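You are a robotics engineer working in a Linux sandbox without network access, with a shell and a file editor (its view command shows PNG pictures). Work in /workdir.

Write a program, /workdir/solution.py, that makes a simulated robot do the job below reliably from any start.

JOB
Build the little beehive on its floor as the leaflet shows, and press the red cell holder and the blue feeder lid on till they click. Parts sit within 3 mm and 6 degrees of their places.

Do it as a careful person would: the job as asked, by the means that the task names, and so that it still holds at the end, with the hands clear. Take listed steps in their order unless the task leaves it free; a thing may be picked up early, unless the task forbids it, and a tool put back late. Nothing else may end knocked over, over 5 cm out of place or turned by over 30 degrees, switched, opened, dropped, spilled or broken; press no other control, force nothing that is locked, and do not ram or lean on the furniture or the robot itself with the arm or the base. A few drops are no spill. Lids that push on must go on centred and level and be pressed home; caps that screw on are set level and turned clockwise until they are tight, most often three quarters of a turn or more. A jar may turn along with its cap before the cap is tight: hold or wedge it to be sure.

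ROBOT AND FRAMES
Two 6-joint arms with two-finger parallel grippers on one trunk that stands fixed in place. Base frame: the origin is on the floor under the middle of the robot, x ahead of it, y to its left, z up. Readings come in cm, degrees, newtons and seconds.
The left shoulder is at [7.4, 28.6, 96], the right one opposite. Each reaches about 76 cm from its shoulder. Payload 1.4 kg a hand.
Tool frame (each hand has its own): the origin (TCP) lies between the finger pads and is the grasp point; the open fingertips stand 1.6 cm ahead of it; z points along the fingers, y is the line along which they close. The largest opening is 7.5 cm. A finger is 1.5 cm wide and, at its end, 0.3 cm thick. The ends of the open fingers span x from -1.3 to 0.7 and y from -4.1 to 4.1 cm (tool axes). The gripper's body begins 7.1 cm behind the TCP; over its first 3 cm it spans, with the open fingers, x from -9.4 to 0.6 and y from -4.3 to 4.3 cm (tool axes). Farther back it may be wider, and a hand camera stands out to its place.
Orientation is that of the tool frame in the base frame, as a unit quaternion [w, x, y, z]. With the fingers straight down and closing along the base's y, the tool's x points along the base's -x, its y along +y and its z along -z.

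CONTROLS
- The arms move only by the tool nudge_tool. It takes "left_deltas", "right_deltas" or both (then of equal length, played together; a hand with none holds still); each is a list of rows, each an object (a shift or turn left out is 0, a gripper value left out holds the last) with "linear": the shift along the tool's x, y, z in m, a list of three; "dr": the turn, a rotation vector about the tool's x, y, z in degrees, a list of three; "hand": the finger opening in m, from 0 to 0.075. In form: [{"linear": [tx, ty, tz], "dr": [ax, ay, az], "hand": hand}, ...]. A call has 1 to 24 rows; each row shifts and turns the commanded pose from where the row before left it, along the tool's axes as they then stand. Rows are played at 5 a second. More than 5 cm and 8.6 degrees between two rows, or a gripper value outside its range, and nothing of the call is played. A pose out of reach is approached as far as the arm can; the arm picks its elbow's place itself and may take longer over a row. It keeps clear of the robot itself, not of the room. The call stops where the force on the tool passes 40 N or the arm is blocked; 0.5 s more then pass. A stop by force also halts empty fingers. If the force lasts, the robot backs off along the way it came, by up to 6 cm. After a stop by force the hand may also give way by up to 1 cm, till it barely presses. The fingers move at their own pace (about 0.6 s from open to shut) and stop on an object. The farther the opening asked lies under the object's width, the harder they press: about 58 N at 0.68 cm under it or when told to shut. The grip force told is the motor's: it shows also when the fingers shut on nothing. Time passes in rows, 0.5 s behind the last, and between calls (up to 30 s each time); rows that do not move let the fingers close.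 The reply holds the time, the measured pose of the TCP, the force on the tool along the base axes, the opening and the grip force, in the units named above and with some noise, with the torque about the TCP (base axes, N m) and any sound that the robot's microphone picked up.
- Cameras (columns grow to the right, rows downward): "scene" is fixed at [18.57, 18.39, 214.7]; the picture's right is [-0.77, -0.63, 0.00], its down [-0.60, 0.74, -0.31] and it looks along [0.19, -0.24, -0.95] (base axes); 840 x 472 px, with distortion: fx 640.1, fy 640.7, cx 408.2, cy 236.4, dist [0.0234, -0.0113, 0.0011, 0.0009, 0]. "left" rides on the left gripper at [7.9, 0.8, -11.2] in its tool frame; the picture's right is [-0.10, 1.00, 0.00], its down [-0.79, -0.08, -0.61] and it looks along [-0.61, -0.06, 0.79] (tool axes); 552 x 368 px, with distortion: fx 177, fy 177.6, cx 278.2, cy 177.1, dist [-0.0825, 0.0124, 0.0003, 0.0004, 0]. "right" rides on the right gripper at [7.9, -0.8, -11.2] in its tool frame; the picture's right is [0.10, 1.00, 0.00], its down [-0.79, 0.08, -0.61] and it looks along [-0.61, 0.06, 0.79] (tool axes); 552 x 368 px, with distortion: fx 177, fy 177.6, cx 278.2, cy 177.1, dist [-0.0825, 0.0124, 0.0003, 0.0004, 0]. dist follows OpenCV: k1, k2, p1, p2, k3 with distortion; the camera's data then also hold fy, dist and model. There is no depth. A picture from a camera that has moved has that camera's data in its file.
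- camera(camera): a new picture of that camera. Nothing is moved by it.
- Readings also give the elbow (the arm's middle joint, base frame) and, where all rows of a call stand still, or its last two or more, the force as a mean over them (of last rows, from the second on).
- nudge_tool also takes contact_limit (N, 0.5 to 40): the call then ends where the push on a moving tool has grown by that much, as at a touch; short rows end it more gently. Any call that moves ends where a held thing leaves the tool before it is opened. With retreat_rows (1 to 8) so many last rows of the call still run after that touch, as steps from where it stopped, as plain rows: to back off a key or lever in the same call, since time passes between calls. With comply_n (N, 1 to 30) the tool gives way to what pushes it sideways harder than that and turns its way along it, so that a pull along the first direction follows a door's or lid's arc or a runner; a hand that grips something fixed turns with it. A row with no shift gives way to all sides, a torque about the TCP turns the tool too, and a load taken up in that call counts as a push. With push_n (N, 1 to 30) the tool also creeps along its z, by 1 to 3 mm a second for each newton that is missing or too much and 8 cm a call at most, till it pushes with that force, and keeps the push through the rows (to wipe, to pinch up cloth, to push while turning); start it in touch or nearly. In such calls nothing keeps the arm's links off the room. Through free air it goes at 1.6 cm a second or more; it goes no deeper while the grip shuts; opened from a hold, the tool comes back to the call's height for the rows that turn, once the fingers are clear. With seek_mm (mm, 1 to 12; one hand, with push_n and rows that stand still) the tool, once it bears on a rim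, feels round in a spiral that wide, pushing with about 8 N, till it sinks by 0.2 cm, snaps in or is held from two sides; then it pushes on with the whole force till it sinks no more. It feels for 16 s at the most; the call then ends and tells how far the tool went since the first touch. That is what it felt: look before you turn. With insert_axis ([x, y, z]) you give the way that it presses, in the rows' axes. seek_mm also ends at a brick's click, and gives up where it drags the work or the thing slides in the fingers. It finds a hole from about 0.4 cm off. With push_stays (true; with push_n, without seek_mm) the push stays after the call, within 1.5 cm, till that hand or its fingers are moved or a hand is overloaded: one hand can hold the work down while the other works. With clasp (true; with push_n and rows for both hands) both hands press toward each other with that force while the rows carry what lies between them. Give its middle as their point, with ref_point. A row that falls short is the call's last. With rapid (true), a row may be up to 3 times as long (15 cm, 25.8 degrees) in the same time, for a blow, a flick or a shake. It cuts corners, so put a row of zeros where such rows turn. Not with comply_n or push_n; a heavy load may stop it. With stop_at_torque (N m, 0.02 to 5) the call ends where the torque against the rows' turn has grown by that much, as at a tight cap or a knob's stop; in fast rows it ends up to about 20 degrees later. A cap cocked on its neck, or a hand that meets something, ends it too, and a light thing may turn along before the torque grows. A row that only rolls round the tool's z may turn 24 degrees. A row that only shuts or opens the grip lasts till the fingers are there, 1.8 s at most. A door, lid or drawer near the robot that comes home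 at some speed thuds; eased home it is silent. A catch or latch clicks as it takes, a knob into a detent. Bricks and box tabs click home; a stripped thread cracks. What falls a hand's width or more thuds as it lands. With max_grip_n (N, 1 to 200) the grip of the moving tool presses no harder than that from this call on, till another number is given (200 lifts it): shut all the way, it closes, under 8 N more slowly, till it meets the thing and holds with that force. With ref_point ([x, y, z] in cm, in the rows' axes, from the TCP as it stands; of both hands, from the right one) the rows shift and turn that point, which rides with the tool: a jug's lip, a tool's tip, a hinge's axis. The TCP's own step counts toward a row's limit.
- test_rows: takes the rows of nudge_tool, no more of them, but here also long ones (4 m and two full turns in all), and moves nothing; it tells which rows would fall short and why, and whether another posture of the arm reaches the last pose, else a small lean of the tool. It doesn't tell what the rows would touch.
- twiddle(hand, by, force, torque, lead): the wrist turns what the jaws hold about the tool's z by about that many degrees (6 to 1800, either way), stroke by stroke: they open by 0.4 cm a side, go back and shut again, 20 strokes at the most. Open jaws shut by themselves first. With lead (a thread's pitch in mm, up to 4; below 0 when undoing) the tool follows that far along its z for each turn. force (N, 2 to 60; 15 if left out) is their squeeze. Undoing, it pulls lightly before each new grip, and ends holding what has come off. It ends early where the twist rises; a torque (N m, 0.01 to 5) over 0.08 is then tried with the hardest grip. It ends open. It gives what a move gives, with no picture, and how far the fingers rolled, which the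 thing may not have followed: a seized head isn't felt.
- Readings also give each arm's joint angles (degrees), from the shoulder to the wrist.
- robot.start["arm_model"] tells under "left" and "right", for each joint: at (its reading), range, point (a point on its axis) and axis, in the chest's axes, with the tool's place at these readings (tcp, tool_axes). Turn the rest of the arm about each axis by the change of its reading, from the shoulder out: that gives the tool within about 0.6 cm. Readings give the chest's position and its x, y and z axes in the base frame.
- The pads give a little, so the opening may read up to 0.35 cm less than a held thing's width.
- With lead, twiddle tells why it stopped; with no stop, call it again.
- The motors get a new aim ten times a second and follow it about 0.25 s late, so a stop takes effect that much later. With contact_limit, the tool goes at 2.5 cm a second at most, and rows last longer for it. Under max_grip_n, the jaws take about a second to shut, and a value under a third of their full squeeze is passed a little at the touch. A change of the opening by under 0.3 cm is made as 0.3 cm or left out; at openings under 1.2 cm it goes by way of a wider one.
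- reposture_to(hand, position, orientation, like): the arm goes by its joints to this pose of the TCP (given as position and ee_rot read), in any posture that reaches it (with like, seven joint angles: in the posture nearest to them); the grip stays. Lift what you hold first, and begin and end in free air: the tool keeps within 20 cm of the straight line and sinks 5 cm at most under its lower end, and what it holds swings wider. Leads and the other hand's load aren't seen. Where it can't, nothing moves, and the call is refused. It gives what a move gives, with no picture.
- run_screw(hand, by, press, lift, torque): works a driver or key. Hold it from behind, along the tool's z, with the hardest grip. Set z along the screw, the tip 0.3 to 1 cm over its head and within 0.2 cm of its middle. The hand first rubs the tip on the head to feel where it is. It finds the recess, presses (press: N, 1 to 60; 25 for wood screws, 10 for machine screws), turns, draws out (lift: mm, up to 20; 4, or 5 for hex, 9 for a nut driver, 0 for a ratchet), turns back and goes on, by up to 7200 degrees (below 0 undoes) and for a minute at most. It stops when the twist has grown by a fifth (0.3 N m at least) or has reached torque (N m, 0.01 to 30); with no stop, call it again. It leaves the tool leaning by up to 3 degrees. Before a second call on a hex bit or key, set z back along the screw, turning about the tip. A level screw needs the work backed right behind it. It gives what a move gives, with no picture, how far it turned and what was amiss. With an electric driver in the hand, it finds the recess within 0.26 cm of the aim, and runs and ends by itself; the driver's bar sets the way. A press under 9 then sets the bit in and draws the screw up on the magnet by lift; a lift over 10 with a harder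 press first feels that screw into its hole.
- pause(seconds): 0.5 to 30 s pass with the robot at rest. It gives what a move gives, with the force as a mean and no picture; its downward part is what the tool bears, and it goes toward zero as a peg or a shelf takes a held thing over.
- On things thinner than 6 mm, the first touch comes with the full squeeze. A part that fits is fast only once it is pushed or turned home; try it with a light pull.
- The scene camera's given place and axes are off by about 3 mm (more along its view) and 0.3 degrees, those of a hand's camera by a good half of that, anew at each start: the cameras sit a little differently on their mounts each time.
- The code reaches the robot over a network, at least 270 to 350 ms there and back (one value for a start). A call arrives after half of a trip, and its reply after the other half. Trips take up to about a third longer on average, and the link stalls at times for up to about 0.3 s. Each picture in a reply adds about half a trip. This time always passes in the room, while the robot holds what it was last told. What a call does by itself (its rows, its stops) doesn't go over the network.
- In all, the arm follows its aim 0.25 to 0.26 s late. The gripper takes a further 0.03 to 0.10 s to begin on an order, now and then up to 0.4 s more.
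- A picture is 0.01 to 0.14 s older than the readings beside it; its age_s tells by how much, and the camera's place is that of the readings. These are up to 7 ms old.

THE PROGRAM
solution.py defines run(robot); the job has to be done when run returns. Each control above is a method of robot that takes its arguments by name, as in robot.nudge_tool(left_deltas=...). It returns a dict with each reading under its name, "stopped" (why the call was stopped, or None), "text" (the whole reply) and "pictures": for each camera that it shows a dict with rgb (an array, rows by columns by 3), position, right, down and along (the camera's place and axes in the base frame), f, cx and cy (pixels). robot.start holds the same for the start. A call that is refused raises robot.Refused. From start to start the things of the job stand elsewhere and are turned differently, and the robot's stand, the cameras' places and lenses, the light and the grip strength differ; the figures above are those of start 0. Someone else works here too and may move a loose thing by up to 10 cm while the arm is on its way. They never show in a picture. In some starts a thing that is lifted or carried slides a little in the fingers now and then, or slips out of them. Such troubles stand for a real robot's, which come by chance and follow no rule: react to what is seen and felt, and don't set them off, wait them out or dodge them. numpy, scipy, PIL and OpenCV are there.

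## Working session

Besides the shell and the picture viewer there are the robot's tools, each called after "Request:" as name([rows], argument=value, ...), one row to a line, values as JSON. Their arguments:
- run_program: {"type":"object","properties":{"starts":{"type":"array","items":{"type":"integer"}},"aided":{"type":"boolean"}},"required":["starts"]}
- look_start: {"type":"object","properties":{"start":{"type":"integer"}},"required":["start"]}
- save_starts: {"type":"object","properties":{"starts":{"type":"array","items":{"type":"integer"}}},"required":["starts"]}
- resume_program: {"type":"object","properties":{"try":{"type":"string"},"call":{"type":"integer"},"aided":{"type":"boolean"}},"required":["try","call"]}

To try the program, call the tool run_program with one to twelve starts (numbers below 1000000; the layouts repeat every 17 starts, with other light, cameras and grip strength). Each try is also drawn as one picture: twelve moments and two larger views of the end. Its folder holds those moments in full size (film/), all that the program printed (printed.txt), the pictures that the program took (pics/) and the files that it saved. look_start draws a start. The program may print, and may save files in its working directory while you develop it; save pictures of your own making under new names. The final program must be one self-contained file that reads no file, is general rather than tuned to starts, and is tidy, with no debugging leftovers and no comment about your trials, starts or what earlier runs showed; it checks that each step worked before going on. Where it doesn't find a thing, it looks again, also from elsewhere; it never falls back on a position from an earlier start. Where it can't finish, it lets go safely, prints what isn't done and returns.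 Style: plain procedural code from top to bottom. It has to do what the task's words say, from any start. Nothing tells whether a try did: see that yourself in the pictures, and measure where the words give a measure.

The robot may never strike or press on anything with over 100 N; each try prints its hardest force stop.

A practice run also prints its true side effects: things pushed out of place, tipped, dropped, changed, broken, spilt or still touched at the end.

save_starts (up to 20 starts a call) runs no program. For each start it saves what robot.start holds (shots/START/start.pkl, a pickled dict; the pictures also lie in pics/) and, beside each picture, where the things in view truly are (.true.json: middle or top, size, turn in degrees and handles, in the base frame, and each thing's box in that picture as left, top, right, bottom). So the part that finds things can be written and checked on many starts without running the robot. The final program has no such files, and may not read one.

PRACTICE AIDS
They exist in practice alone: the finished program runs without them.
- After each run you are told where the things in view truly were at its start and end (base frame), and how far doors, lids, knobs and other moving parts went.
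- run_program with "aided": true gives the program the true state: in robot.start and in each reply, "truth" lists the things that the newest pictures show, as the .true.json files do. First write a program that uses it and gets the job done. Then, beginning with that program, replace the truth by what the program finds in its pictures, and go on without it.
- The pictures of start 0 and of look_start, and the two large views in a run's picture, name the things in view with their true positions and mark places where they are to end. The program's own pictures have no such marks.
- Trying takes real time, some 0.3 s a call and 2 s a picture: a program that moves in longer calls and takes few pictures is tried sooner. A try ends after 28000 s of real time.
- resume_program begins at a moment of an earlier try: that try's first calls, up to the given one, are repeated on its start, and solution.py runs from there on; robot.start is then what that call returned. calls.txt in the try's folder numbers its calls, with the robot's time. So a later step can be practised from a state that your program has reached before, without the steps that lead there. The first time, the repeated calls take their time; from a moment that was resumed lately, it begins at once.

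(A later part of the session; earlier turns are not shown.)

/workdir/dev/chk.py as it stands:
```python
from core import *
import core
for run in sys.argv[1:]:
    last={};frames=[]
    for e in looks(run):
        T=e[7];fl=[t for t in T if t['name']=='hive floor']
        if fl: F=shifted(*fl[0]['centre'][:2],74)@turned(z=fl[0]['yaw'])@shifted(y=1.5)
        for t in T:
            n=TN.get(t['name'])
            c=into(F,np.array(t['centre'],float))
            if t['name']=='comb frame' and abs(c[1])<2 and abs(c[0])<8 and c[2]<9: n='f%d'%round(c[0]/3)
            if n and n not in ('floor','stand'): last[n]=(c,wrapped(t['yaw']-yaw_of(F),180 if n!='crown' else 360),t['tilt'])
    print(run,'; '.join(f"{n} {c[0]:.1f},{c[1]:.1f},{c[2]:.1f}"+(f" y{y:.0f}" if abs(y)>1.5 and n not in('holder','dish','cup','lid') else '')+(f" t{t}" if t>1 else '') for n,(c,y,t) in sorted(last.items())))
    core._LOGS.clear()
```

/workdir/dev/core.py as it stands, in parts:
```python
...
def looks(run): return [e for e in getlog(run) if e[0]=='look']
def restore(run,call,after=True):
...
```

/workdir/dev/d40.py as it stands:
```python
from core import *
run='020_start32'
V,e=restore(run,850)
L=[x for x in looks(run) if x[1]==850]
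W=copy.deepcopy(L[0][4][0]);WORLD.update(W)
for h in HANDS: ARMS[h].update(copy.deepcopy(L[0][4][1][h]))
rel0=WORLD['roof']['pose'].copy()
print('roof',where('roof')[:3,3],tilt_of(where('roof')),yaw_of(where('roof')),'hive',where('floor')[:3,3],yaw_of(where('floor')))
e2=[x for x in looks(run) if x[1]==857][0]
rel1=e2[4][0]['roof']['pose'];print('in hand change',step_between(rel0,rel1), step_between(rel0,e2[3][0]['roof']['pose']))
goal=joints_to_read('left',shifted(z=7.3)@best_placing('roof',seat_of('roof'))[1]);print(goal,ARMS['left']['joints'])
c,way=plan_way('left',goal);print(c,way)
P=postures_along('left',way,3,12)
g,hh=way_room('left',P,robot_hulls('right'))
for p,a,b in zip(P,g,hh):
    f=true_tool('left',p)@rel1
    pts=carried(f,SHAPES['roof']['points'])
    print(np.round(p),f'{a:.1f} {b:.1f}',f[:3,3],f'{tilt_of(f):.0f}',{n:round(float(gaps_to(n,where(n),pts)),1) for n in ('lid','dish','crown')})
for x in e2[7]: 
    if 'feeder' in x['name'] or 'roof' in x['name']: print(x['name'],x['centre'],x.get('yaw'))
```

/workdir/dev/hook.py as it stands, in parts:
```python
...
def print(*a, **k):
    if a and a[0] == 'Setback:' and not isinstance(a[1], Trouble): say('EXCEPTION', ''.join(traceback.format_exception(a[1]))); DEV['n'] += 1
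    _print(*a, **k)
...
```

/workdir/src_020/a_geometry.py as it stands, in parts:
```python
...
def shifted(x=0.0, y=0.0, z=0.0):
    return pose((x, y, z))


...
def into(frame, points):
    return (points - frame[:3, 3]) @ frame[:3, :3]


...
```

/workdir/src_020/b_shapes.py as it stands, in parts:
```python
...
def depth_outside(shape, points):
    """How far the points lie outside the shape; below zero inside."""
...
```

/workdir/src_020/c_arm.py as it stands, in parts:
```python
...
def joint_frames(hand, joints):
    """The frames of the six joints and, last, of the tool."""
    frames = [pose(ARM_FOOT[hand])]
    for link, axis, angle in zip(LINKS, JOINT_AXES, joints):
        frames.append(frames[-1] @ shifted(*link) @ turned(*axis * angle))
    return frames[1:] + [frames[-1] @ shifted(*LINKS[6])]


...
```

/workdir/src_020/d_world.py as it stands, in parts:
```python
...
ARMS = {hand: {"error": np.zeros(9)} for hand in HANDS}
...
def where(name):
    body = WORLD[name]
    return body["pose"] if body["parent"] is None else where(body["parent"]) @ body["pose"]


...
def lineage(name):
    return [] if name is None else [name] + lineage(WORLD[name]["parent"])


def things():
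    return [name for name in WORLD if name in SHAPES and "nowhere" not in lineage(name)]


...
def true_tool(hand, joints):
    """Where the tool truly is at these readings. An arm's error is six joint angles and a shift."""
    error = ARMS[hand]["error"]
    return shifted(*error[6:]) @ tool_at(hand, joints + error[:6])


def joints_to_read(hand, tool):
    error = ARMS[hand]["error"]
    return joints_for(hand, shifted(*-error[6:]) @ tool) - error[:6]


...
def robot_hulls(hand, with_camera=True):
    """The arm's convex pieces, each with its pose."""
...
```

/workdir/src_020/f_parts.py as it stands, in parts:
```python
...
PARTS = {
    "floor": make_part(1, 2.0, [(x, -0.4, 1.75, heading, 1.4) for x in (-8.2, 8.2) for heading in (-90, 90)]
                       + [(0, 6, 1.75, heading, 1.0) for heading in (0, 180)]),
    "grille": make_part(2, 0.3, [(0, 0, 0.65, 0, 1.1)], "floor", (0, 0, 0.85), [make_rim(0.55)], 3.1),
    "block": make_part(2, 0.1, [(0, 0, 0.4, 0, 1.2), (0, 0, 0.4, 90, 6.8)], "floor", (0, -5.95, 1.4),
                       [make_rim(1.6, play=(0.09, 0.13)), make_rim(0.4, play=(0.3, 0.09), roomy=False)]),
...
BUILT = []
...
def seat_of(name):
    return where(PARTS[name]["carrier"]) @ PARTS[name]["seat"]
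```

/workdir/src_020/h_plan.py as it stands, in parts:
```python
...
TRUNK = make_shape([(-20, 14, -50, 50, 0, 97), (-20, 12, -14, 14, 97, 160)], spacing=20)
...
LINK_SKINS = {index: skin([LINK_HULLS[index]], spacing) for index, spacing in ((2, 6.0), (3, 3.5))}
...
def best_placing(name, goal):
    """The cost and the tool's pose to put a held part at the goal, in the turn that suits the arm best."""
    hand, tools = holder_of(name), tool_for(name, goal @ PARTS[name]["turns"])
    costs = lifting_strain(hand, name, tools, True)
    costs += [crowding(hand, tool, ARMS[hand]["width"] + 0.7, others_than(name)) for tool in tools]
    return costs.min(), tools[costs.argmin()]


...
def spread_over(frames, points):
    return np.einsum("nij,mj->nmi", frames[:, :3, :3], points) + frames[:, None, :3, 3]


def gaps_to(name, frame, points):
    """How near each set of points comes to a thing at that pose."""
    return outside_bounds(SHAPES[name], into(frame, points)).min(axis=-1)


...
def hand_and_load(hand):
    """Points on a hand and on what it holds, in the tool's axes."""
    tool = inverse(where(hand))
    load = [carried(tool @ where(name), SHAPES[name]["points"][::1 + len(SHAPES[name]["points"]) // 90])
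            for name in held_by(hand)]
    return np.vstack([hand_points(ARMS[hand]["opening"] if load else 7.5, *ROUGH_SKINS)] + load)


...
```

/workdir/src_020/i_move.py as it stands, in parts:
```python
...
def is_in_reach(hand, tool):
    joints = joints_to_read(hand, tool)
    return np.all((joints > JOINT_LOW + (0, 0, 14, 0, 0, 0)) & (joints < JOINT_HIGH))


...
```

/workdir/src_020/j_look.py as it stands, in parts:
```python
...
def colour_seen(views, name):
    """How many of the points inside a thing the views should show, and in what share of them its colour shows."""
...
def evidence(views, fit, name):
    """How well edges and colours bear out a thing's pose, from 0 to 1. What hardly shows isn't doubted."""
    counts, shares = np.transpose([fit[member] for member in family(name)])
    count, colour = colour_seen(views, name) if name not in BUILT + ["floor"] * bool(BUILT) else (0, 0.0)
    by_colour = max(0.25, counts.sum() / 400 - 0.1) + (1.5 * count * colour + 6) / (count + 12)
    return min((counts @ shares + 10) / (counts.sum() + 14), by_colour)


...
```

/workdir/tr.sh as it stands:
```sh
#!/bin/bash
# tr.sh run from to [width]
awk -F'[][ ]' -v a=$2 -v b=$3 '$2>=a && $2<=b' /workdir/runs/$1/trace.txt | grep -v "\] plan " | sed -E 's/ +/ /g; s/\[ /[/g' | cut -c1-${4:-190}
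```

```bash
cd /workdir/dev; export OMP_NUM_THREADS=1 OPENBLAS_NUM_THREADS=1; cat >> d40.py <<'E'
hand='left'
for dz in (0,1.5,3,4.5):
    g=joints_to_read('left',shifted(z=7.3+dz)@best_placing('roof',seat_of('roof'))[1])
    postures=[g]
    points = spread_over(np.array([true_tool(hand, joints) for joints in postures]), hand_and_load(hand))
    frames = np.array([joint_frames(hand, joints) for joints in postures])
    whole = np.hstack([points] + [spread_over(frames[:, index], part) for index, part in LINK_SKINS.items()])
    print(dz,np.round(g),is_in_reach('left',true_tool('left',g)),{name:round(float(gaps_to(name, where(name), whole)[0]),1) for name in things() if hand not in lineage(name)},'trunk',depth_outside(TRUNK, whole.reshape(-1, 3)).min(),[round(float((into(frame, whole) @ hull["planes"][:, :3].T + hull["planes"][:, 3]).max(axis=2).min(axis=1)[0] - 1.5),1) for hull,frame in robot_hulls('right')], ARMS['right']['joints'])
E
python d40.py | tail -4
```

```text
0 [-57.  30.  77.  30. -54. -36.] True {'leaflet': 33.2, 'crown': 4.5, 'floor': 14.9, 'stand': 16.0, 'box': 6.2, 'grille': 17.0, 'dish': 4.4, 'lid': 3.4, 'block': 16.0, 'holder': 6.0, 'cup': 5.7, 'frame 1': 7.1, 'frame 2': 7.1, 'frame 3': 7.1, 'frame 4': 7.1, 'dummy': 7.2, 'sheet': 32.6} trunk -0.08984645610199493 [16.7, 13.7, 14.2, 13.2, 14.5, 15.3, 16.3, 21.2, 12.1, 21.2, 11.4] [-14.28 -32.1  109.33  78.32   0.58   0.61]
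1.5 [-57.  30.  74.  33. -54. -36.] True {'leaflet': 34.1, 'crown': 6.0, 'floor': 16.4, 'stand': 17.1, 'box': 7.7, 'grille': 18.4, 'dish': 5.7, 'lid': 4.5, 'block': 17.5, 'holder': 7.3, 'cup': 6.9, 'frame 1': 8.6, 'frame 2': 8.6, 'frame 3': 8.6, 'frame 4': 8.6, 'dummy': 8.6, 'sheet': 33.3} trunk -0.16352179894326824 [16.7, 13.7, 14.2, 13.2, 14.5, 15.3, 16.3, 21.2, 11.9, 21.2, 11.4] [-14.28 -32.1  109.33  78.32   0.58   0.61]
3 [-57.  30.  70.  37. -54. -36.] True {'leaflet': 35.0, 'crown': 7.5, 'floor': 17.9, 'stand': 18.2, 'box': 9.2, 'grille': 19.9, 'dish': 7.1, 'lid': 5.8, 'block': 19.0, 'holder': 8.6, 'cup': 8.1, 'frame 1': 10.1, 'frame 2': 10.1, 'frame 3': 10.1, 'frame 4': 10.1, 'dummy': 10.1, 'sheet': 34.1} trunk -0.1933527140333009 [16.8, 13.7, 14.2, 13.1, 14.4, 15.7, 16.2, 21.2, 11.7, 21.2, 11.4] [-14.28 -32.1  109.33  78.32   0.58   0.61]
4.5 [-57.  30.  66.  41. -54. -36.] True {'leaflet': 35.9, 'crown': 9.0, 'floor': 19.4, 'stand': 19.4, 'box': 10.7, 'grille': 21.4, 'dish': 8.5, 'lid': 7.2, 'block': 20.5, 'holder': 10.0, 'cup': 9.4, 'frame 1': 11.6, 'frame 2': 11.6, 'frame 3': 11.6, 'frame 4': 11.6, 'dummy': 11.6, 'sheet': 34.9} trunk -0.17401077497810746 [17.2, 13.7, 14.2, 13.1, 14.4, 16.3, 16.2, 21.2, 11.5, 21.2, 11.4] [-14.28 -32.1  109.33  78.32   0.58   0.61]
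```

```bash
cd /workdir; grep -A1 -H "heard: thud" runs/*/trace.txt | cut -c1-170
```

```text
runs/016_start7/trace.txt:[834 1658s] TEXT heard: thud, thud, thud, thud
runs/016_start7/trace.txt-[834 1658s] travel right [25. 30. 77. 65. 15. 56.] err [-0.17 -0.87  0.59  0.69 -0.7  -0.87]
--
runs/017_start39/trace.txt:[806 1648s] TEXT heard: thud
runs/017_start39/trace.txt-[806 1648s] TEXT stopped in row 12 (left hand): the held thing left the tool; the commanded pose is now the measured one
--
runs/019_start1/trace.txt:[30 67s] TEXT heard: thud
runs/019_start1/trace.txt-[30 67s] grip right 7.5 7.5 0.1
runs/019_start1/trace.txt:[31 68s] TEXT heard: thud
runs/019_start1/trace.txt-[31 68s] bear 0 [0.2, -0.6, 0.8] [ 28.28  21.02 107.58]
--
runs/019_start4/trace.txt:[352 889s] TEXT heard: thud
runs/019_start4/trace.txt-[352 889s] grip right 7.5 7.45 0.2
--
runs/019_start9/trace.txt:[32 74s] TEXT heard: thud
runs/019_start9/trace.txt-[32 74s] grip right 7.5 7.47 0.1
--
runs/020_start32/trace.txt:[853 1733s] TEXT heard: thud
runs/020_start32/trace.txt-[853 1733s] travel left [-55.  26.  82.  23. -44. -36.] err [ 0.05 -0.59  0.52  0.33  0.11  0.29]
```

```bash
cd /workdir; cat src/g_find.py
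```

```text
# ------------------------------------------------------------------------------------------------------ finding things
# A tint is (log red/green, log blue/green, log brightness), less that of the table. A colour runs from shade to light.

COLOURS = {"table": ((0.0, 0.0, -0.7), (0.0, 0.0, 0.2)), "grey": ((0.14, -0.16, -0.5), (0.11, -0.09, 0.5)),
           "pine": ((0.36, -0.56, 0.1), (0.17, -0.26, 0.38)), "brown": ((0.52, -0.95, -1.2), (0.33, -0.42, -0.1)),
           "dark": ((0.55, -0.6, -1.8), (0.36, -0.25, -0.4)), "yellow": ((0.33, -1.3, -0.8), (0.19, -0.6, 0.25)),
           "sage": ((0.03, -0.43, -1.0), (0.04, -0.3, 0.25)), "green": ((-0.66, -0.7, -1.1), (-0.3, -0.42, 0.0)),
           "red": ((1.05, -0.2, -0.7), (0.55, -0.08, 0.05)), "blue": ((-0.38, 0.26, -0.6), (-0.13, 0.11, 0.15))}
PAINT = {"floor": ["brown"], "grille": ["grey"], "block": ["yellow"], "box": ["sage"], "dummy": ["dark"],
         "crown": ["pine"], "holder": ["red"], "dish": ["grey"], "cup": ["green"], "lid": ["blue"], "roof": ["grey"],
         "leaflet": ["grey"], "sheet": ["grey", "pine"], "stand": ["pine", "brown", "dark", "yellow"],
         **dict.fromkeys(FRAMES, ["pine", "yellow", "brown"])}
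TABLE_TINT = {}
CELLS = corners(np.arange(10, 100), np.arange(-70, 70), (TABLE,))   # the table's plane, centimetre by centimetre
GROUND = {"bare": np.zeros(len(CELLS), bool), "ours": np.zeros(len(CELLS), bool)}     # ours: bare, or once under a part


def tint_of(colours):
    logs = np.log(np.maximum(colours, 0) + 10)
    return np.stack([logs[..., 0] - logs[..., 1], logs[..., 2] - logs[..., 1], logs.mean(axis=-1)], axis=-1)


def values_at(image, pixels):
    rows, columns = image.shape[:2]
    return image[np.clip(np.rint(pixels[..., 1]).astype(int), 0, rows - 1),
                 np.clip(np.rint(pixels[..., 0]).astype(int), 0, columns - 1)]


def learn_table_tint(view):
    """Takes the commonest bluish tint in the middle of the work area as the table's."""
    points = corners(np.arange(35, 70), np.arange(-40, 40), (TABLE,))
    pixels, inside = project(view, points)
    tints = tint_of(values_at(view["soft"], pixels[inside & ~robot_hides(view["camera"], points)]))
    blueness = tints[:, 1] - tints[:, 0]
    tint = np.median(tints[blueness >= np.percentile(blueness, 75)], axis=0)
    TABLE_TINT[view["camera"]] = np.median(tints[np.argsort(length((tints - tint)[:, :2]))[:len(tints) // 3]], axis=0)


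def shares_of(view, colours):
    """For colours in a view: the share of each of COLOURS."""
    tints = (tint_of(colours) - TABLE_TINT[view["camera"]]).astype(np.float32)
    likely = []
    for ends in np.array(list(COLOURS.values()), np.float32):
        width = 0.035 + 0.1 * length(ends.mean(axis=0)[:2])
        scale = np.array([width, width, 0.3], np.float32)
        away, run = (tints - ends[0]) / scale, (ends[1] - ends[0]) / scale
        away -= np.clip(away @ run / (run @ run), 0, 1)[..., None] * run
        likely.append((1 + np.sum(away * away, axis=-1) / 6) ** -4.5 / width ** 1.5)
    return np.stack(likely, axis=-1) / (sum(likely) + 0.15)[..., None]


def colour_shares(view):
    if "shares" not in view:
        view["shares"] = shares_of(view, view["soft"])
    return view["shares"]


def map_ground(view):
    """Notes where the view shows the bare table."""
    pixels, inside = project(view, CELLS)
    seen = inside & ~robot_hides(view["camera"], CELLS) & ~things_hide(view["camera"], CELLS, things())
    GROUND["bare"] |= seen & (values_at(colour_shares(view), pixels)[:, 0] > 0.6)
    solid = cv2.morphologyEx(GROUND["bare"].reshape(90, -1).astype(np.uint8), cv2.MORPH_OPEN, np.ones((3, 3)))
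    patches = cv2.connectedComponents(cv2.dilate(solid, np.ones((9, 9))))[1][solid > 0]
    GROUND["outline"] = ConvexHull(CELLS[solid.ravel() > 0][patches == np.bincount(patches).argmax(), :2]).equations


def off_table(points):
    """How far the points lie outside the part of the table that has been seen; below zero inside."""
    return np.max(points[..., :2] @ GROUND["outline"][:, :2].T + GROUND["outline"][:, 2], axis=-1)


def known_cells(names):
    """The cells that have shown the bare table or lie by these things."""
    known = GROUND["bare"].copy()
    for name in names:
        known |= outside_bounds(SHAPES[name], into(where(name), CELLS)) < 2.5 + SHAPES[name]["high"][2] / 3
    return cv2.morphologyEx(known.reshape(90, -1).astype(np.uint8), cv2.MORPH_CLOSE, np.ones((2, 2))).ravel() > 0


def points_inside(shape):
    points = RANDOM.uniform(shape["low"], shape["high"], (3000, 3))
    return points[depth_outside(shape, points) < -0.05][:120]


SOLIDS = {name: points_inside(shape) for name, shape in SHAPES.items()}


def paint_of(name):
    return np.isin(list(COLOURS), PAINT[name]).astype(np.float32)


def paint_at(name, point):
    """The colours that a point on a thing can have. The middle of a frame is all comb."""
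    _, across, height = into(where(name), point)
    is_comb = name in FRAMES and abs(across) < 4.2 and 0.8 < height < 6.5
    return np.isin(list(COLOURS), ["yellow"] if is_comb else PAINT[name]).astype(np.float32)


def family(name):
    return [other for other in things() if name in lineage(other)]


def heights_over(name, points):
    """How high a thing stands over points of the table."""
    frame = where(name)
    sky = frame[:3, 3] + 5000 * UP
    return np.maximum((sky[2] - TABLE) * (1 - first_hit(SHAPES[name], into(frame, sky), into(frame, points))), 0)


def top_samples(name):
    """Points on top of a thing and of what it carries, with their paints, and pairs of low and high points just beside
    it. They are given in the base's axes, from the point on the table under its origin."""
    members = family(name)
    extent = np.vstack([carried(where(member), SHAPES[member]["points"]) for member in members])[:, :2]
    across, along = (np.arange(ends.min() - 1.5, ends.max() + 1.5, 0.25) for ends in extent.T)
    grid = corners(across, along, (TABLE,))
    tops = np.array([heights_over(member, grid) for member in members], np.float32)
    height = tops.max(axis=0).reshape(len(across), -1)
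    near, far = (cv2.dilate(height, cv2.getStructuringElement(cv2.MORPH_ELLIPSE, (size, size))) for size in (5, 7))
    core = RANDOM.permutation(np.flatnonzero(cv2.erode(height, np.ones((3, 3))) > 0))[:60]
    ring = RANDOM.permutation(np.flatnonzero(~binary_fill_holes(near) & (far > 0)))[:40]
    heights = height.ravel()[core] * (RANDOM.uniform(0.2, 1, len(core)) if name == "box" else 1)
    on, origin = grid[core] + np.outer(heights, UP), (*where(name)[:2, 3], TABLE)
    paints = [paint_at(members[index], point) for index, point in zip(tops.argmax(axis=0)[core], on)]
    beside = np.array([grid[ring], grid[ring] + np.outer(far.ravel()[ring], UP)])
    return on - origin, np.reshape(paints, (-1, len(COLOURS))), beside - origin


def open_pixels(view, names):
    """A map of where the picture shows neither the robot nor these things."""
    fx, fy, cx, cy, *distortion = view["lens"]
    rows, columns = view["image"].shape[:2]
    pixels = corners(np.arange(1.5, rows, 4), np.arange(1.5, columns, 4), (0,))[:, None, 1::-1].copy()
    rays = cv2.undistortPoints(pixels, np.array([[fx, 0, cx], [0, fy, cy], [0, 0, 1]]), np.array(distortion, float))
    eye = where(view["camera"])
    rays = np.c_[rays[:, 0], np.ones(len(rays))] @ eye[:3, :3].T
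    points = eye[:3, 3] + rays * np.minimum((eye[2, 3] - TABLE) / np.maximum(-rays[:, 2], 1e-6), 400)[:, None]
    hidden = robot_hides(view["camera"], points) | things_hide(view["camera"], points, names)
    return ~cv2.resize(hidden.reshape(len(np.arange(1.5, rows, 4)), -1).astype(np.uint8), (columns, rows)).astype(bool)


def spread_out(points, places):
    """The points as they lie with the thing at each place (x, y, turn, height)."""
    flat = (points[:, :2] @ (1, 1j)) * np.exp(1j * np.radians(places[:, 2:3])) + places[:, :2] @ [[1], [1j]]
    return np.dstack([flat.real, flat.imag, points[:, 2] + places[:, 3:] + TABLE])


def cell_values(table_map, points):
    return values_at(table_map.reshape(90, -1), (points[..., :2] - CELLS[0, :2])[..., ::-1])


def laid_on(ground, samples, places):
    """The places, each at the height at which the thing lies there on a map of heights."""
    places = np.c_[places[:, :3], np.zeros(len(places))]
    if ground.any():
        places[:, 3] = np.percentile(cell_values(ground, spread_out(samples[0], places)), 80, axis=1, method="lower")
    return places


def colour_match(view, shown, samples, places):
    """For each place: how well the colours on and beside the thing fit, and what share of it shows."""
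    core, paints, ring = samples
    pixels, inside = project(view, spread_out(np.vstack([core, *ring]), places))
    seen, shares, count = inside & values_at(shown, pixels), values_at(colour_shares(view), pixels), len(core)
    on = np.sum(np.sum(shares[:, :count] * paints, axis=-1) * seen[:, :count], axis=1)
    beside = 0.7 * shares[:, count:] @ paints.sum(axis=0) / max(count, 1) + 0.3 * (1 - shares[:, count:, 0])
    beside = np.where(seen[:, count:], beside, 0.15).reshape(len(places), 2, -1)
    showing = seen[:, :count].sum(axis=1)
    return on / (showing + 1) - beside.min(axis=1).sum(axis=1) / max(ring.shape[1], 1), showing / max(count, 1)


def joint_match(views, shown, samples, places):
    """The colour match over several views; what shows only a little counts for less."""
    match, share = np.transpose([colour_match(*pair, samples, places) for pair in zip(views, shown)], (1, 0, 2))
    return np.sum(match * share, axis=0) / np.maximum(share.sum(axis=0), 0.7)


def candidates(views, shown, name, samples, ground, area):
    """The places that the colours speak for, for a thing that lies as it does now on a map of heights; within an area
    of cells, if one is given."""
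    size, on_end = size_of(name), abs(where(name)[2, 2]) > 0.5
    spacing = min(0.5 + size / 12, 2.5)
    span = 360 if not on_end or name in ("floor", "crown", "stand") else 1 if is_round(name) else 180
    if name == "leaflet":
        places = corners(np.arange(50, 100, spacing), np.arange(-40, 25, spacing), (-100, -90, -80))
    else:
        places = corners(np.arange(12, 95, spacing), np.arange(-62, 56, spacing), np.arange(0, span, 22.5))
        places = places[off_table(places) < 3 - size / 5]
    few = samples[0][:16], samples[1][:16], samples[2][:, :6]
    places = laid_on(ground, few, places)
    if area is not None:
        places = places[cell_values(area, spread_out(few[0], places)).mean(axis=1) > 0.8]
    if not len(places):
        return []
    places = places[np.argsort(-joint_match(views, shown, few, places))[:800]]
    for noise in (0.5, 0.4, 0.3, 0.2, 0.1):
        places = places[np.argsort(-joint_match(views, shown, samples, places))[:100]]
        steps = RANDOM.normal(size=(7, len(places), 4)) * (spacing, spacing, 110 * spacing / size, 0) * noise
        places = laid_on(ground, samples, np.vstack([places, *(places + steps)]))
    scores = joint_match(views, shown, samples, places)
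    chosen = []
    for place in places[np.argsort(-scores)[:np.sum(scores > max(0.1, 0.6 * scores.max()))]]:
        alike = [length((place - other)[:2]) < 2 and abs(wrapped(place[2] - other[2], span)) < 12 for other in chosen]
        if len(chosen) < (3 if area is None else 5) and not any(alike):
            chosen.append(place)
    for place in chosen[:(span == 360) * (1 if area is None else 2)]:
        middle = spread_out(samples[0] * (not on_end), place[None])[0].mean(axis=0)
        chosen.append(np.r_[2 * middle[:2] - place[:2], place[2] + 180, place[3]])
    return chosen


def off_rest(name, rest):
    """How far, at most, a thing is above or below where it would be in a rest."""
    return np.abs(carried(where(name) - rest, SHAPES[name]["points"])[:, 2]).max()


def is_standing(name):
    return off_rest(name, RESTS[name][0]) < 0.1


def settled(name, rest):
    """The pose of a thing after it has settled, where it is, into a rest."""
    turn = turned(z=yaw_of(where(name) @ inverse(rest)))
    return pose((*where(name)[:2, 3], rest[2, 3]), (turn @ rest)[:3, :3])


def table_spread(name, shift, turn, askew=False):
    """The spread of a thing that nothing carries. If it lies in a rest it stays so, unless it may lie askew."""
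    if askew or min(off_rest(name, rest) for rest in RESTS[name]) > 0.1:
        spread = np.repeat([shift, turn], 3).astype(float)
    else:
        spread = np.r_[shift * (1 - where(name)[2, :3] ** 2), turn * where(name)[2, :3] ** 2]
    spread[5] *= not is_round(name)
    return np.maximum(spread, 1e-3)


def overall(fit, names=None):
    """The share of these bodies' edge points that a fit has matched."""
    counts, shares = np.transpose([fit[name] for name in names or fit])
    return counts @ shares / (counts.sum() + 4)


def misfit(name):
    """How far a thing reaches into the table or other things, or else how far it floats above all of them."""
    points = carried(where(name), np.vstack([SHAPES[name]["points"], SOLIDS[name]]))
    others = [other for other in things() if name not in lineage(other)]
    gaps = [depth_outside(SHAPES[other], into(where(other), points)).min() for other in others]
    return abs(min(gaps + [points[:, 2].min() - TABLE]))


def search(views, name, rest, places=(), area=None, askew=False):
    """Looks for a thing that lies in a rest, or about so, askew or on top of others; at these places or all over the
    table. One that has strayed is kept to an area, and its edges count for more. Returns a score and the best pose."""
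    put(name, rest)
    members, samples = family(name), top_samples(name)
    others = [other for other in things() if other not in members]
    ground = np.max([0 * CELLS[:, 2]] + [heights_over(other, CELLS) for other in others if askew], axis=0)
    shown = [open_pixels(view, [] if askew else others) for view in views]
    best = 0.0, rest
    for x, y, turn, height in places or candidates(views, shown, name, samples, ground, area):
        put(name, shifted(x, y, height) @ turned(z=turn) @ rest)
        for share in (2.0, 1.5, 1.0, 0.4) if askew else (1.0, 0.4):
            lock_on(views, members, name, table_spread(name, 0.6 * share, 5 * share, askew))
        fit = refine(views, members, {name: table_spread(name, 0.5, 4, askew)}, {name: where(name)})
        if off_rest(name, rest) < 0.25 + size_of(name) / 50:
            put(name, settled(name, rest))
        place = np.zeros((1, 4))
        place[0, :2] = where(name)[:2, 3]
        own = top_samples(name)
        own[2][0, :, 2] = np.minimum(own[2][1, :, 2], height)
        score = joint_match(views, shown, own, place)[0] * overall(fit)
        if area is not None:
            score *= (0.7 + overall(fit)) * (1 if tilt_of(rest) < 45 else 0.93)
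        if askew:
            score *= 0.9 / (1 + misfit(name) ** 2 / 2)
        best = max(best, (score, where(name)), key=lambda pair: pair[0])
    return best


def aim_by_colour(view, hand):
    """Turns a hand about its camera till the known things and the bare table show in their colours."""
    loose = [name for name in things() if WORLD[name]["parent"] is None]
    samples = [top_samples(name) for name in loose]
    ground = CELLS[RANDOM.permutation(np.flatnonzero(GROUND["bare"] & (np.abs(CELLS[:, 1]) < 50)))[:400]]
    points = np.vstack([ground] + [core + (*where(name)[:2, 3], TABLE) for name, (core, _, _) in zip(loose, samples)])
    paints = np.vstack([np.tile(np.eye(len(COLOURS))[0], (len(ground), 1))] + [sample[1] for sample in samples])
    keep = ~things_hide(view["camera"], points + 0.1 * UP, things())
    eye, shown = where(view["camera"]), open_pixels(view, [])
    local, paints = into(eye, points[keep]), paints[keep]
    turns = np.zeros((1, 3))
    for noise, count in ((3.5, 1500), (1.0, 30), (0.4, 30)):
        turns = (turns[:, None] + RANDOM.normal(size=(len(turns), count, 3)) * noise).reshape(-1, 3)
        pixels, inside = project(view, carried(eye, local @ Rotation.from_rotvec(turns, degrees=True).as_matrix()))
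        match = np.sum(values_at(colour_shares(view), pixels) * paints, axis=-1)
        scores = np.where(inside & values_at(shown, pixels), match, 0.55).mean(axis=1)
        turns = turns[np.argsort(-scores)[:15]]
    put(hand, eye @ turned(*turns[0]) @ inverse(WORLD[view["camera"]]["pose"]))
```

```bash
cd /workdir; ./tr.sh 016_start7 820 842 220 | grep -v creep; cd dev; python chk.py 016_start7
```

```text
[822 1629s] look 1.1s all 0.72 l:0.03,0.1 r:0.03,0.2 | floor n32 s0.94 c0.16 e0.65 d0.01,0.1 | dish n534 s0.25 c0.02 e0.29 d0.04,0.0 | cup n113 s0.41 c0.00 e0.30 d0.26,1.4 MISS [0.02 0.12 0.06 -1.64 0.61 0. ]
[822 1629s] look BOLD2.5 1.3s all 0.72 l:0.07,0.2 r:0.06,0.2 | floor n31 s0.90 c0.16 e0.66 d0.04,0.1 | dish n597 s0.32 c0.02 e0.34 d0.24,0.1 | cup n75 s0.43 c0.00 e0.38 d0.67,4.7 MISS [0. -0.17 -0.6 0.64 -4.27 0. ]
[822 1629s] look BOLD5 1.3s all 0.73 l:0.09,0.2 r:0.07,0.2 | floor n31 s0.90 c0.14 e0.67 d0.05,0.2 | dish n574 s0.31 c0.01 e0.36 d0.46,0.1 | cup n90 s0.63 c0.00 e0.35 d0.46,21.4 MISS [-0.13 -0.16 -0.4 -11.99 -17.49 0. ]
[822 1629s] TROUBLE the dish isn't where it was expected
[823 1635s] bear 0 [0.2, 0.6, -0.4] [39.26 1.4 98.5 ]
[824 1636s] bear 0 [0.2, 0.6, -0.2] [43.83 -13.31 94.04]
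[827 1643s] travel left [15. -32. 110. 78. 0. 0.] err [0.3 -0.71 0.58 -0.1 0.3 0.5 ]
[829 1648s] travel right [-15. -32. 110. 78. 0. 0.] err [0.08 -0.53 0.19 -0.57 0.42 0.29]
[832 1648s] look 1.9s all 0.81 l:0.24,0.8 r:0.21,0.5
[834 1658s] TEXT heard: thud, thud, thud, thud
[834 1658s] travel right [25. 30. 77. 65. 15. 56.] err [-0.17 -0.87 0.59 0.69 -0.7 -0.87]
[835 1658s] look 0.7s all 0.69 r:0.33,0.3 | floor n36 s0.92 c0.49 e0.56 d0.06,0.1 | dish n392 s0.24 c0.02 e0.24 d0.09,0.0 | cup n64 s0.16 c0.00 e0.26 d0.15,0.5 MISS [-0.13 -0.17 -0.52 0.64 -4.78 0. ]
[835 1658s] look BOLD2.5 0.7s all 0.71 r:0.34,0.3 | floor n36 s0.92 c0.49 e0.59 d0.07,0.1 | dish n347 s0.25 c0.00 e0.28 d0.33,0.0 | cup n68 s0.34 c0.00 e0.34 d0.45,0.8 MISS [-0.32 -0.38 -0.37 1.18 -4.83 -0. ]
[835 1658s] look BOLD5 0.7s all 0.72 r:0.35,0.3 | floor n36 s0.92 c0.49 e0.61 d0.07,0.1 | dish n415 s0.28 c0.01 e0.30 d0.35,0.1 | cup n2 s0.50 c0.00 e0.60 d1.31,6.6 MISS [0.85 -0.18 -1.59 -0.9 -10.64 0. ]
[835 1658s] TROUBLE the dish isn't where it was expected
[836 1662s] bear 0 [1.7, -1.2, 0.0] [21.52 33.83 105.63]
[837 1663s] bear 0 [-0.4, 0.7, -0.5] [43.8 -13.64 93.81]
[837 1663s] travel left [15. -32. 110. 78. 0. 0.] err [0.44 -0.69 0.45 -0.07 0.36 0.51]
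[839 1668s] travel right [-15. -32. 110. 78. 0. 0.] err [0.01 -0.26 -0.14 -0.5 0.19 0.2 ]
[842 1668s] look 1.7s all 0.83 l:0.03,0.1 r:0.23,0.4
[842 1668s] TROUBLE there is no room for the cup
016_start7 block -0.1,-5.9,2.2; box -0.0,0.0,7.9; crown -0.1,0.1,13.2 y179; cup 11.8,-29.6,30.4 t7; dish -11.8,-10.0,-72.5; dummy -5.9,0.2,8.1; f-1 -3.1,0.2,8.1; f0 -0.1,0.2,8.1; f1 3.0,0.0,8.1; f2 5.9,0.1,8.1; grille -0.1,-0.1,1.6; holder -4.9,0.2,13.1; lid 5.5,-0.8,18.8; roof -10.9,22.9,3.9 y-27
```

```bash
cd /workdir/dev; export OMP_NUM_THREADS=1 OPENBLAS_NUM_THREADS=1; cat > d41.py <<'E'
from core import *
import os
for run in sys.argv[1:]:
    for e in looks(run):
        if len(e[2])==3 and len(e[4])>3 and e[4][3] and e[8]==1:
            V,e=restore(run,e[1]);fit=e[6]
            out=[]
            for n in BUILT:
                if n in fit:
                    c=colour_seen(V,n)
                    if fit[n][0]>15 : out.append(f'{n[:2]}{n[-1] if "frame" in n else ""}:{fit[n][0]}/{fit[n][1]:.2f}/c{c[0]},{c[1]:.2f}/e{evidence(V,fit,n):.2f}')
            print(run,e[1],' '.join(out),flush=True)
E
python d41.py 016_start7 020_start18 020_start19 020_start21 020_start23 020_start25 020_start28 020_start32 2>&1 | cut -c1-330
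```

```text
016_start7 755 bl:84/0.88/c109,0.33/e0.75 bo:374/0.91/c158,0.82/e0.95 cr:763/0.96/c340,0.62/e0.96 ho:179/0.96/c321,0.86/e0.85
016_start7 832 bl:80/0.90/c109,0.34/e0.75 bo:375/0.95/c158,0.80/e0.74 cr:658/0.98/c282,0.64/e0.69 ho:174/0.97/c321,0.87/e0.83 di:610/0.33/c252,0.01/e0.34
016_start7 842 bl:82/0.88/c109,0.43/e0.75 bo:376/0.96/c158,0.81/e0.75 cr:657/0.98/c281,0.63/e0.70 ho:175/0.96/c321,0.85/e0.84 di:649/0.36/c299,0.01/e0.37
016_start7 847 bl:82/0.91/c109,0.36/e0.75 bo:372/0.95/c158,0.81/e0.75 cr:650/0.98/c281,0.62/e0.70 ho:177/0.96/c321,0.86/e0.84 di:644/0.37/c299,0.01/e0.38
016_start7 874 bl:78/0.94/c110,0.31/e0.75 bo:377/0.95/c155,0.81/e0.75 cr:648/0.98/c278,0.62/e0.70 ho:177/0.97/c321,0.87/e0.84 di:652/0.36/c302,0.01/e0.38 cu:34/0.47/c8,0.00/e0.54
016_start7 891 bl:80/0.89/c110,0.35/e0.75 bo:366/0.95/c155,0.82/e0.75 cr:644/0.98/c275,0.60/e0.71 ho:176/0.98/c321,0.86/e0.84 di:648/0.37/c301,0.01/e0.38 cu:34/0.47/c8,0.00/e0.54
016_start7 908 bl:84/0.90/c110,0.39/e0.75 bo:376/0.94/c156,0.81/e0.73 cr:656/0.98/c273,0.63/e0.67 ho:174/0.98/c321,0.87/e0.83 di:655/0.30/c303,0.01/e0.31 cu:34/0.44/c8,0.00/e0.52
016_start7 925 bl:81/0.91/c110,0.40/e0.75 bo:376/0.94/c156,0.81/e0.75 cr:633/0.98/c277,0.63/e0.70 ho:182/0.97/c321,0.86/e0.85 di:657/0.38/c304,0.01/e0.39 cu:35/0.43/c8,0.00/e0.51
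016_start7 942 bl:80/0.86/c110,0.44/e0.75 bo:369/0.95/c155,0.81/e0.74 cr:633/0.98/c277,0.64/e0.69 ho:174/0.97/c321,0.87/e0.83 di:646/0.35/c301,0.01/e0.36 cu:34/0.41/c8,0.00/e0.50
016_start7 959 bl:82/0.90/c110,0.49/e0.75 bo:368/0.94/c155,0.82/e0.74 cr:623/0.98/c278,0.62/e0.69 ho:173/0.98/c321,0.87/e0.83 di:664/0.37/c304,0.02/e0.37 cu:34/0.32/c8,0.00/e0.44
016_start7 976 bl:82/0.91/c110,0.33/e0.75 bo:363/0.95/c155,0.82/e0.75 cr:642/0.98/c276,0.61/e0.71 ho:181/0.97/c321,0.87/e0.85 di:666/0.40/c289,0.05/e0.40 cu:35/0.26/c8,0.00/e0.39
020_start18 289 bl:29/0.52/c59,0.31/e0.58
020_start19 714 bo:488/0.94/c172,0.88/e0.92 cr:719/0.95/c278,0.61/e0.92 ho:186/0.98/c321,0.83/e0.86 di:678/0.87/c320,0.47/e0.87
020_start21 674 bl:85/0.72/c141,0.42/e0.72 bo:464/0.92/c175,0.91/e0.93 cr:679/0.93/c241,0.63/e0.93 ho:161/0.98/c301,0.78/e0.80 di:586/0.93/c246,0.29/e0.93 cu:112/0.95/c159,0.76/e0.75
020_start23 403 gr:68/0.96/c93,0.89/e0.75 bl:25/0.56/c77,0.29/e0.62 bo:1275/0.84/c322,0.77/e0.81 fr1:294/0.89/c200,0.96/e0.89
020_start23 537 gr:42/0.95/c50,0.63/e0.75 bl:26/0.46/c81,0.24/e0.55 bo:1257/0.85/c298,0.79/e0.81 fr1:293/0.92/c200,0.95/e0.91 fr2:303/0.74/c210,0.92/e0.74
020_start25 656 gr:16/0.44/c31,0.37/e0.57 bl:89/0.75/c229,0.37/e0.75 bo:1024/0.83/c233,0.78/e0.83 fr1:225/0.91/c189,0.95/e0.90 fr2:240/0.78/c194,0.95/e0.78 fr3:268/0.82/c200,0.95/e0.82 fr4:271/0.76/c183,0.91/e0.75 du:202/0.94/c168,0.76/e0.91
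020_start25 872 bl:83/0.66/c195,0.41/e0.67 bo:404/0.83/c150,0.87/e0.85 cr:659/0.82/c265,0.62/e0.86 ho:150/0.94/c319,0.84/e0.78 di:259/0.82/c141,0.16/e0.88 li:285/0.94/c350,0.97/e0.93
020_start28 316 gr:65/0.80/c61,0.90/e0.75 bl:88/0.80/c192,0.48/e0.75
020_start32 788 bl:16/0.75/c61,0.38/e0.73 bo:360/0.81/c197,0.87/e0.90 cr:739/0.90/c277,0.60/e0.92 ho:193/0.97/c321,0.81/e0.88 di:229/0.93/c144,0.22/e0.93
020_start32 840 bl:25/0.84/c61,0.54/e0.75 bo:365/0.79/c197,0.86/e0.89 cr:735/0.90/c279,0.61/e0.91 ho:189/0.95/c321,0.81/e0.87 di:241/0.86/c140,0.21/e0.91 li:291/0.96/c353,0.97/e0.94
```

```bash
cd /workdir/dev; export OMP_NUM_THREADS=1 OPENBLAS_NUM_THREADS=1; cat > d42.py <<'E'
from core import *
import os
for run in sorted(os.listdir('/workdir/runs')):
    if run[:3] not in ('016','017','019','020') or not os.path.exists(f'/workdir/runs/{run}/log.pkl'): continue
    k=0;worst={}
    for e in looks(run):
        if len(e[4])<4: continue
        fit=e[6];B=e[4][3]
        if 'roof' in e[5] and len(e[2])==2 and k<2:
            k+=1;print(run,e[1],{n:(fit[n][0],round(fit[n][1],2)) for n in ('crown','holder','dish','lid') if n in fit})
        for n in B:
            c=PARTS[n]['carrier']
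            if n in fit and c in fit and fit[n][0]>100 and fit[c][1]>0.7 and fit[n][1]<0.6 and e[8]==1: worst.setdefault(n,[]).append((e[1],fit[n][0],round(fit[n][1],2)))
    print('   low',run,{n:(len(v),sorted(v,key=lambda a:a[2])[:3]) for n,v in worst.items()})
E
python d42.py 2>&1 | cut -c1-400
```

```text
   low 016_start1 {}
016_start10 828 {'crown': (np.int64(154), np.float64(0.87)), 'holder': (np.int64(72), np.float64(0.86)), 'dish': (np.int64(0), np.float64(0.0)), 'lid': (np.int64(0), np.float64(0.0))}
016_start10 832 {'crown': (np.int64(114), np.float64(0.9)), 'holder': (np.int64(0), np.float64(0.0)), 'dish': (np.int64(0), np.float64(0.0)), 'lid': (np.int64(0), np.float64(0.0))}
   low 016_start10 {'frame 3': (1, [(446, np.int64(237), np.float64(0.54))]), 'frame 4': (9, [(494, np.int64(225), np.float64(0.39)), (491, np.int64(202), np.float64(0.44)), (488, np.int64(223), np.float64(0.46))]), 'crown': (1, [(633, np.int64(280), np.float64(0.43))])}
   low 016_start11 {'frame 1': (2, [(334, np.int64(221), np.float64(0.53)), (337, np.int64(213), np.float64(0.53))]), 'frame 2': (10, [(376, np.int64(188), np.float64(0.49)), (380, np.int64(189), np.float64(0.5)), (425, np.int64(225), np.float64(0.5))]), 'frame 3': (3, [(468, np.int64(219), np.float64(0.53)), (471, np.int64(194), np.float64(0.53)), (406, np.int64(125), np.float64(0.58))]), 'frame 
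   low 016_start16 {}
016_start2 916 {'crown': (np.int64(180), np.float64(0.92)), 'holder': (np.int64(64), np.float64(0.38)), 'dish': (np.int64(109), np.float64(0.97)), 'lid': (np.int64(38), np.float64(0.58))}
016_start2 923 {'crown': (np.int64(95), np.float64(1.0)), 'holder': (np.int64(0), np.float64(0.0)), 'dish': (np.int64(0), np.float64(0.0)), 'lid': (np.int64(0), np.float64(0.0))}
   low 016_start2 {'frame 1': (2, [(362, np.int64(202), np.float64(0.47)), (359, np.int64(204), np.float64(0.53))]), 'frame 2': (2, [(405, np.int64(209), np.float64(0.51)), (408, np.int64(227), np.float64(0.58))]), 'frame 3': (1, [(454, np.int64(218), np.float64(0.59))]), 'crown': (2, [(655, np.int64(310), np.float64(0.4)), (721, np.int64(279), np.float64(0.41))]), 'holder': (10, [(795, np.int64(1
016_start4 773 {'crown': (np.int64(202), np.float64(0.78)), 'holder': (np.int64(0), np.float64(0.0)), 'dish': (np.int64(93), np.float64(0.86)), 'lid': (np.int64(70), np.float64(0.7))}
016_start4 776 {'crown': (np.int64(184), np.float64(0.78)), 'holder': (np.int64(0), np.float64(0.0)), 'dish': (np.int64(0), np.float64(0.0)), 'lid': (np.int64(0), np.float64(0.0))}
   low 016_start4 {'frame 1': (5, [(303, np.int64(209), np.float64(0.44)), (309, np.int64(220), np.float64(0.5)), (340, np.int64(261), np.float64(0.51))]), 'frame 2': (3, [(350, np.int64(235), np.float64(0.51)), (347, np.int64(236), np.float64(0.54)), (353, np.int64(262), np.float64(0.59))]), 'frame 3': (4, [(432, np.int64(222), np.float64(0.4)), (429, np.int64(226), np.float64(0.46)), (396, np.in
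   low 016_start7 {'frame 1': (1, [(443, np.int64(199), np.float64(0.57))]), 'frame 3': (1, [(575, np.int64(198), np.float64(0.59))]), 'dish': (20, [(835, np.int64(392), np.float64(0.24)), (864, np.int64(680), np.float64(0.24)), (898, np.int64(714), np.float64(0.24))])}
   low 016_start9 {'grille': (1, [(353, np.int64(178), np.float64(0.56))]), 'frame 1': (6, [(499, np.int64(153), np.float64(0.37)), (510, np.int64(162), np.float64(0.38)), (504, np.int64(158), np.float64(0.42))]), 'frame 2': (9, [(587, np.int64(173), np.float64(0.57)), (609, np.int64(174), np.float64(0.57)), (615, np.int64(172), np.float64(0.58))]), 'frame 3': (12, [(653, np.int64(161), np.float64
017_start34 766 {'crown': (np.int64(232), np.float64(0.72)), 'holder': (np.int64(61), np.float64(0.8)), 'dish': (np.int64(126), np.float64(0.99)), 'lid': (np.int64(166), np.float64(0.73))}
017_start34 772 {'crown': (np.int64(174), np.float64(0.83)), 'holder': (np.int64(20), np.float64(0.45)), 'dish': (np.int64(54), np.float64(1.0)), 'lid': (np.int64(0), np.float64(0.0))}
   low 017_start34 {'grille': (3, [(184, np.int64(263), np.float64(0.55)), (187, np.int64(265), np.float64(0.56)), (190, np.int64(263), np.float64(0.56))]), 'frame 1': (21, [(329, np.int64(218), np.float64(0.17)), (333, np.int64(221), np.float64(0.21)), (312, np.int64(167), np.float64(0.23))]), 'frame 2': (9, [(385, np.int64(215), np.float64(0.44)), (372, np.int64(196), np.float64(0.45)), (382, np
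017_start35 931 {'crown': (np.int64(170), np.float64(0.58)), 'holder': (np.int64(24), np.float64(0.25)), 'dish': (np.int64(94), np.float64(0.43)), 'lid': (np.int64(18), np.float64(0.67))}
017_start35 931 {'crown': (np.int64(181), np.float64(0.77)), 'holder': (np.int64(33), np.float64(0.67)), 'dish': (np.int64(101), np.float64(0.93)), 'lid': (np.int64(23), np.float64(0.35))}
   low 017_start35 {'dummy': (1, [(566, np.int64(122), np.float64(0.52))]), 'holder': (11, [(863, np.int64(146), np.float64(0.46)), (857, np.int64(143), np.float64(0.49)), (851, np.int64(137), np.float64(0.51))]), 'crown': (5, [(1052, np.int64(128), np.float64(0.43)), (1002, np.int64(104), np.float64(0.46)), (1028, np.int64(125), np.float64(0.46))]), 'lid': (1, [(1098, np.int64(117), np.float64(0.
017_start39 832 {'crown': (np.int64(242), np.float64(0.77)), 'holder': (np.int64(73), np.float64(0.82)), 'dish': (np.int64(101), np.float64(0.95)), 'lid': (np.int64(144), np.float64(0.83))}
017_start39 835 {'crown': (np.int64(188), np.float64(0.9)), 'holder': (np.int64(27), np.float64(0.74)), 'dish': (np.int64(40), np.float64(0.85)), 'lid': (np.int64(0), np.float64(0.0))}
   low 017_start39 {'frame 3': (1, [(459, np.int64(107), np.float64(0.56))]), 'crown': (2, [(1135, np.int64(188), np.float64(0.34)), (990, np.int64(102), np.float64(0.45))]), 'box': (4, [(1138, np.int64(242), np.float64(0.47)), (1102, np.int64(434), np.float64(0.5)), (1154, np.int64(425), np.float64(0.56))])}
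017_start41 730 {'crown': (np.int64(152), np.float64(0.59)), 'holder': (np.int64(46), np.float64(0.76)), 'dish': (np.int64(98), np.float64(0.91)), 'lid': (np.int64(68), np.float64(0.53))}
017_start41 733 {'crown': (np.int64(96), np.float64(0.95)), 'holder': (np.int64(0), np.float64(0.0)), 'dish': (np.int64(0), np.float64(0.0)), 'lid': (np.int64(0), np.float64(0.0))}
   low 017_start41 {'frame 2': (1, [(406, np.int64(239), np.float64(0.57))]), 'frame 3': (9, [(448, np.int64(227), np.float64(0.48)), (454, np.int64(217), np.float64(0.48)), (469, np.int64(271), np.float64(0.49))]), 'frame 4': (1, [(513, np.int64(257), np.float64(0.55))]), 'crown': (3, [(627, np.int64(173), np.float64(0.51)), (634, np.int64(171), np.float64(0.58)), (730, np.int64(152), np.float64(
017_start45 810 {'crown': (np.int64(183), np.float64(0.91)), 'holder': (np.int64(90), np.float64(0.38)), 'dish': (np.int64(0), np.float64(0.0)), 'lid': (np.int64(0), np.float64(0.0))}
017_start45 810 {'crown': (np.int64(188), np.float64(0.9)), 'holder': (np.int64(90), np.float64(0.38)), 'dish': (np.int64(0), np.float64(0.0)), 'lid': (np.int64(0), np.float64(0.0))}
   low 017_start45 {'crown': (1, [(628, np.int64(308), np.float64(0.45))])}
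   low 019_start1 {}
   low 019_start4 {}
   low 019_start9 {}
020_start18 815 {'crown': (np.int64(151), np.float64(0.9)), 'holder': (np.int64(36), np.float64(0.69)), 'dish': (np.int64(87), np.float64(0.93)), 'lid': (np.int64(18), np.float64(0.67))}
020_start18 818 {'crown': (np.int64(103), np.float64(0.98)), 'holder': (np.int64(0), np.float64(0.0)), 'dish': (np.int64(0), np.float64(0.0)), 'lid': (np.int64(0), np.float64(0.0))}
   low 020_start18 {'dummy': (1, [(602, np.int64(101), np.float64(0.57))])}
020_start19 826 {'crown': (np.int64(173), np.float64(0.9)), 'holder': (np.int64(0), np.float64(0.0)), 'dish': (np.int64(0), np.float64(0.0)), 'lid': (np.int64(0), np.float64(0.0))}
020_start19 830 {'crown': (np.int64(140), np.float64(0.84)), 'holder': (np.int64(0), np.float64(0.0)), 'dish': (np.int64(0), np.float64(0.0)), 'lid': (np.int64(0), np.float64(0.0))}
   low 020_start19 {'frame 1': (5, [(407, np.int64(198), np.float64(0.42)), (416, np.int64(191), np.float64(0.42)), (419, np.int64(214), np.float64(0.49))]), 'frame 2': (2, [(454, np.int64(200), np.float64(0.56)), (460, np.int64(199), np.float64(0.56))])}
020_start21 749 {'crown': (np.int64(226), np.float64(0.76)), 'holder': (np.int64(30), np.float64(0.93)), 'dish': (np.int64(50), np.float64(0.98)), 'lid': (np.int64(12), np.float64(1.0))}
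020_start21 753 {'crown': (np.int64(144), np.float64(0.78)), 'holder': (np.int64(0), np.float64(0.0)), 'dish': (np.int64(0), np.float64(0.0)), 'lid': (np.int64(0), np.float64(0.0))}
   low 020_start21 {}
020_start23 903 {'crown': (np.int64(250), np.float64(0.83)), 'holder': (np.int64(74), np.float64(0.65)), 'dish': (np.int64(116), np.float64(0.95)), 'lid': (np.int64(154), np.float64(0.66))}
020_start23 907 {'crown': (np.int64(213), np.float64(0.84)), 'holder': (np.int64(50), np.float64(0.56)), 'dish': (np.int64(60), np.float64(0.82)), 'lid': (np.int64(0), np.float64(0.0))}
   low 020_start23 {'frame 1': (1, [(381, np.int64(167), np.float64(0.5))]), 'frame 2': (4, [(498, np.int64(252), np.float64(0.54)), (522, np.int64(211), np.float64(0.57)), (489, np.int64(246), np.float64(0.59))]), 'frame 3': (2, [(621, np.int64(238), np.float64(0.55)), (618, np.int64(210), np.float64(0.59))])}
020_start25 901 {'crown': (np.int64(163), np.float64(0.85)), 'holder': (np.int64(94), np.float64(0.86)), 'dish': (np.int64(0), np.float64(0.0)), 'lid': (np.int64(0), np.float64(0.0))}
020_start25 906 {'crown': (np.int64(77), np.float64(0.96)), 'holder': (np.int64(0), np.float64(0.0)), 'dish': (np.int64(0), np.float64(0.0)), 'lid': (np.int64(0), np.float64(0.0))}
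   low 020_start25 {'frame 3': (6, [(506, np.int64(278), np.float64(0.46)), (468, np.int64(232), np.float64(0.56)), (496, np.int64(211), np.float64(0.56))])}
020_start28 857 {'crown': (np.int64(162), np.float64(0.83)), 'holder': (np.int64(0), np.float64(0.0)), 'dish': (np.int64(107), np.float64(0.93)), 'lid': (np.int64(31), np.float64(0.55))}
020_start28 861 {'crown': (np.int64(125), np.float64(0.7)), 'holder': (np.int64(0), np.float64(0.0)), 'dish': (np.int64(23), np.float64(0.83)), 'lid': (np.int64(0), np.float64(0.0))}
   low 020_start28 {'frame 2': (15, [(568, np.int64(224), np.float64(0.47)), (572, np.int64(222), np.float64(0.47)), (580, np.int64(214), np.float64(0.47))]), 'frame 3': (6, [(548, np.int64(143), np.float64(0.43)), (587, np.int64(266), np.float64(0.46)), (572, np.int64(207), np.float64(0.52))])}
020_start32 857 {'crown': (np.int64(137), np.float64(0.88)), 'holder': (np.int64(16), np.float64(0.56)), 'dish': (np.int64(36), np.float64(0.39)), 'lid': (np.int64(0), np.float64(0.0))}
020_start32 862 {'crown': (np.int64(109), np.float64(0.98)), 'holder': (np.int64(0), np.float64(0.0)), 'dish': (np.int64(0), np.float64(0.0)), 'lid': (np.int64(0), np.float64(0.0))}
   low 020_start32 {'frame 1': (18, [(379, np.int64(174), np.float64(0.29)), (389, np.int64(194), np.float64(0.32)), (392, np.int64(188), np.float64(0.35))]), 'frame 2': (6, [(438, np.int64(207), np.float64(0.53)), (444, np.int64(209), np.float64(0.53)), (441, np.int64(213), np.float64(0.54))]), 'frame 3': (11, [(495, np.int64(266), np.float64(0.46)), (507, np.int64(252), np.float64(0.46)), (480, 
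```

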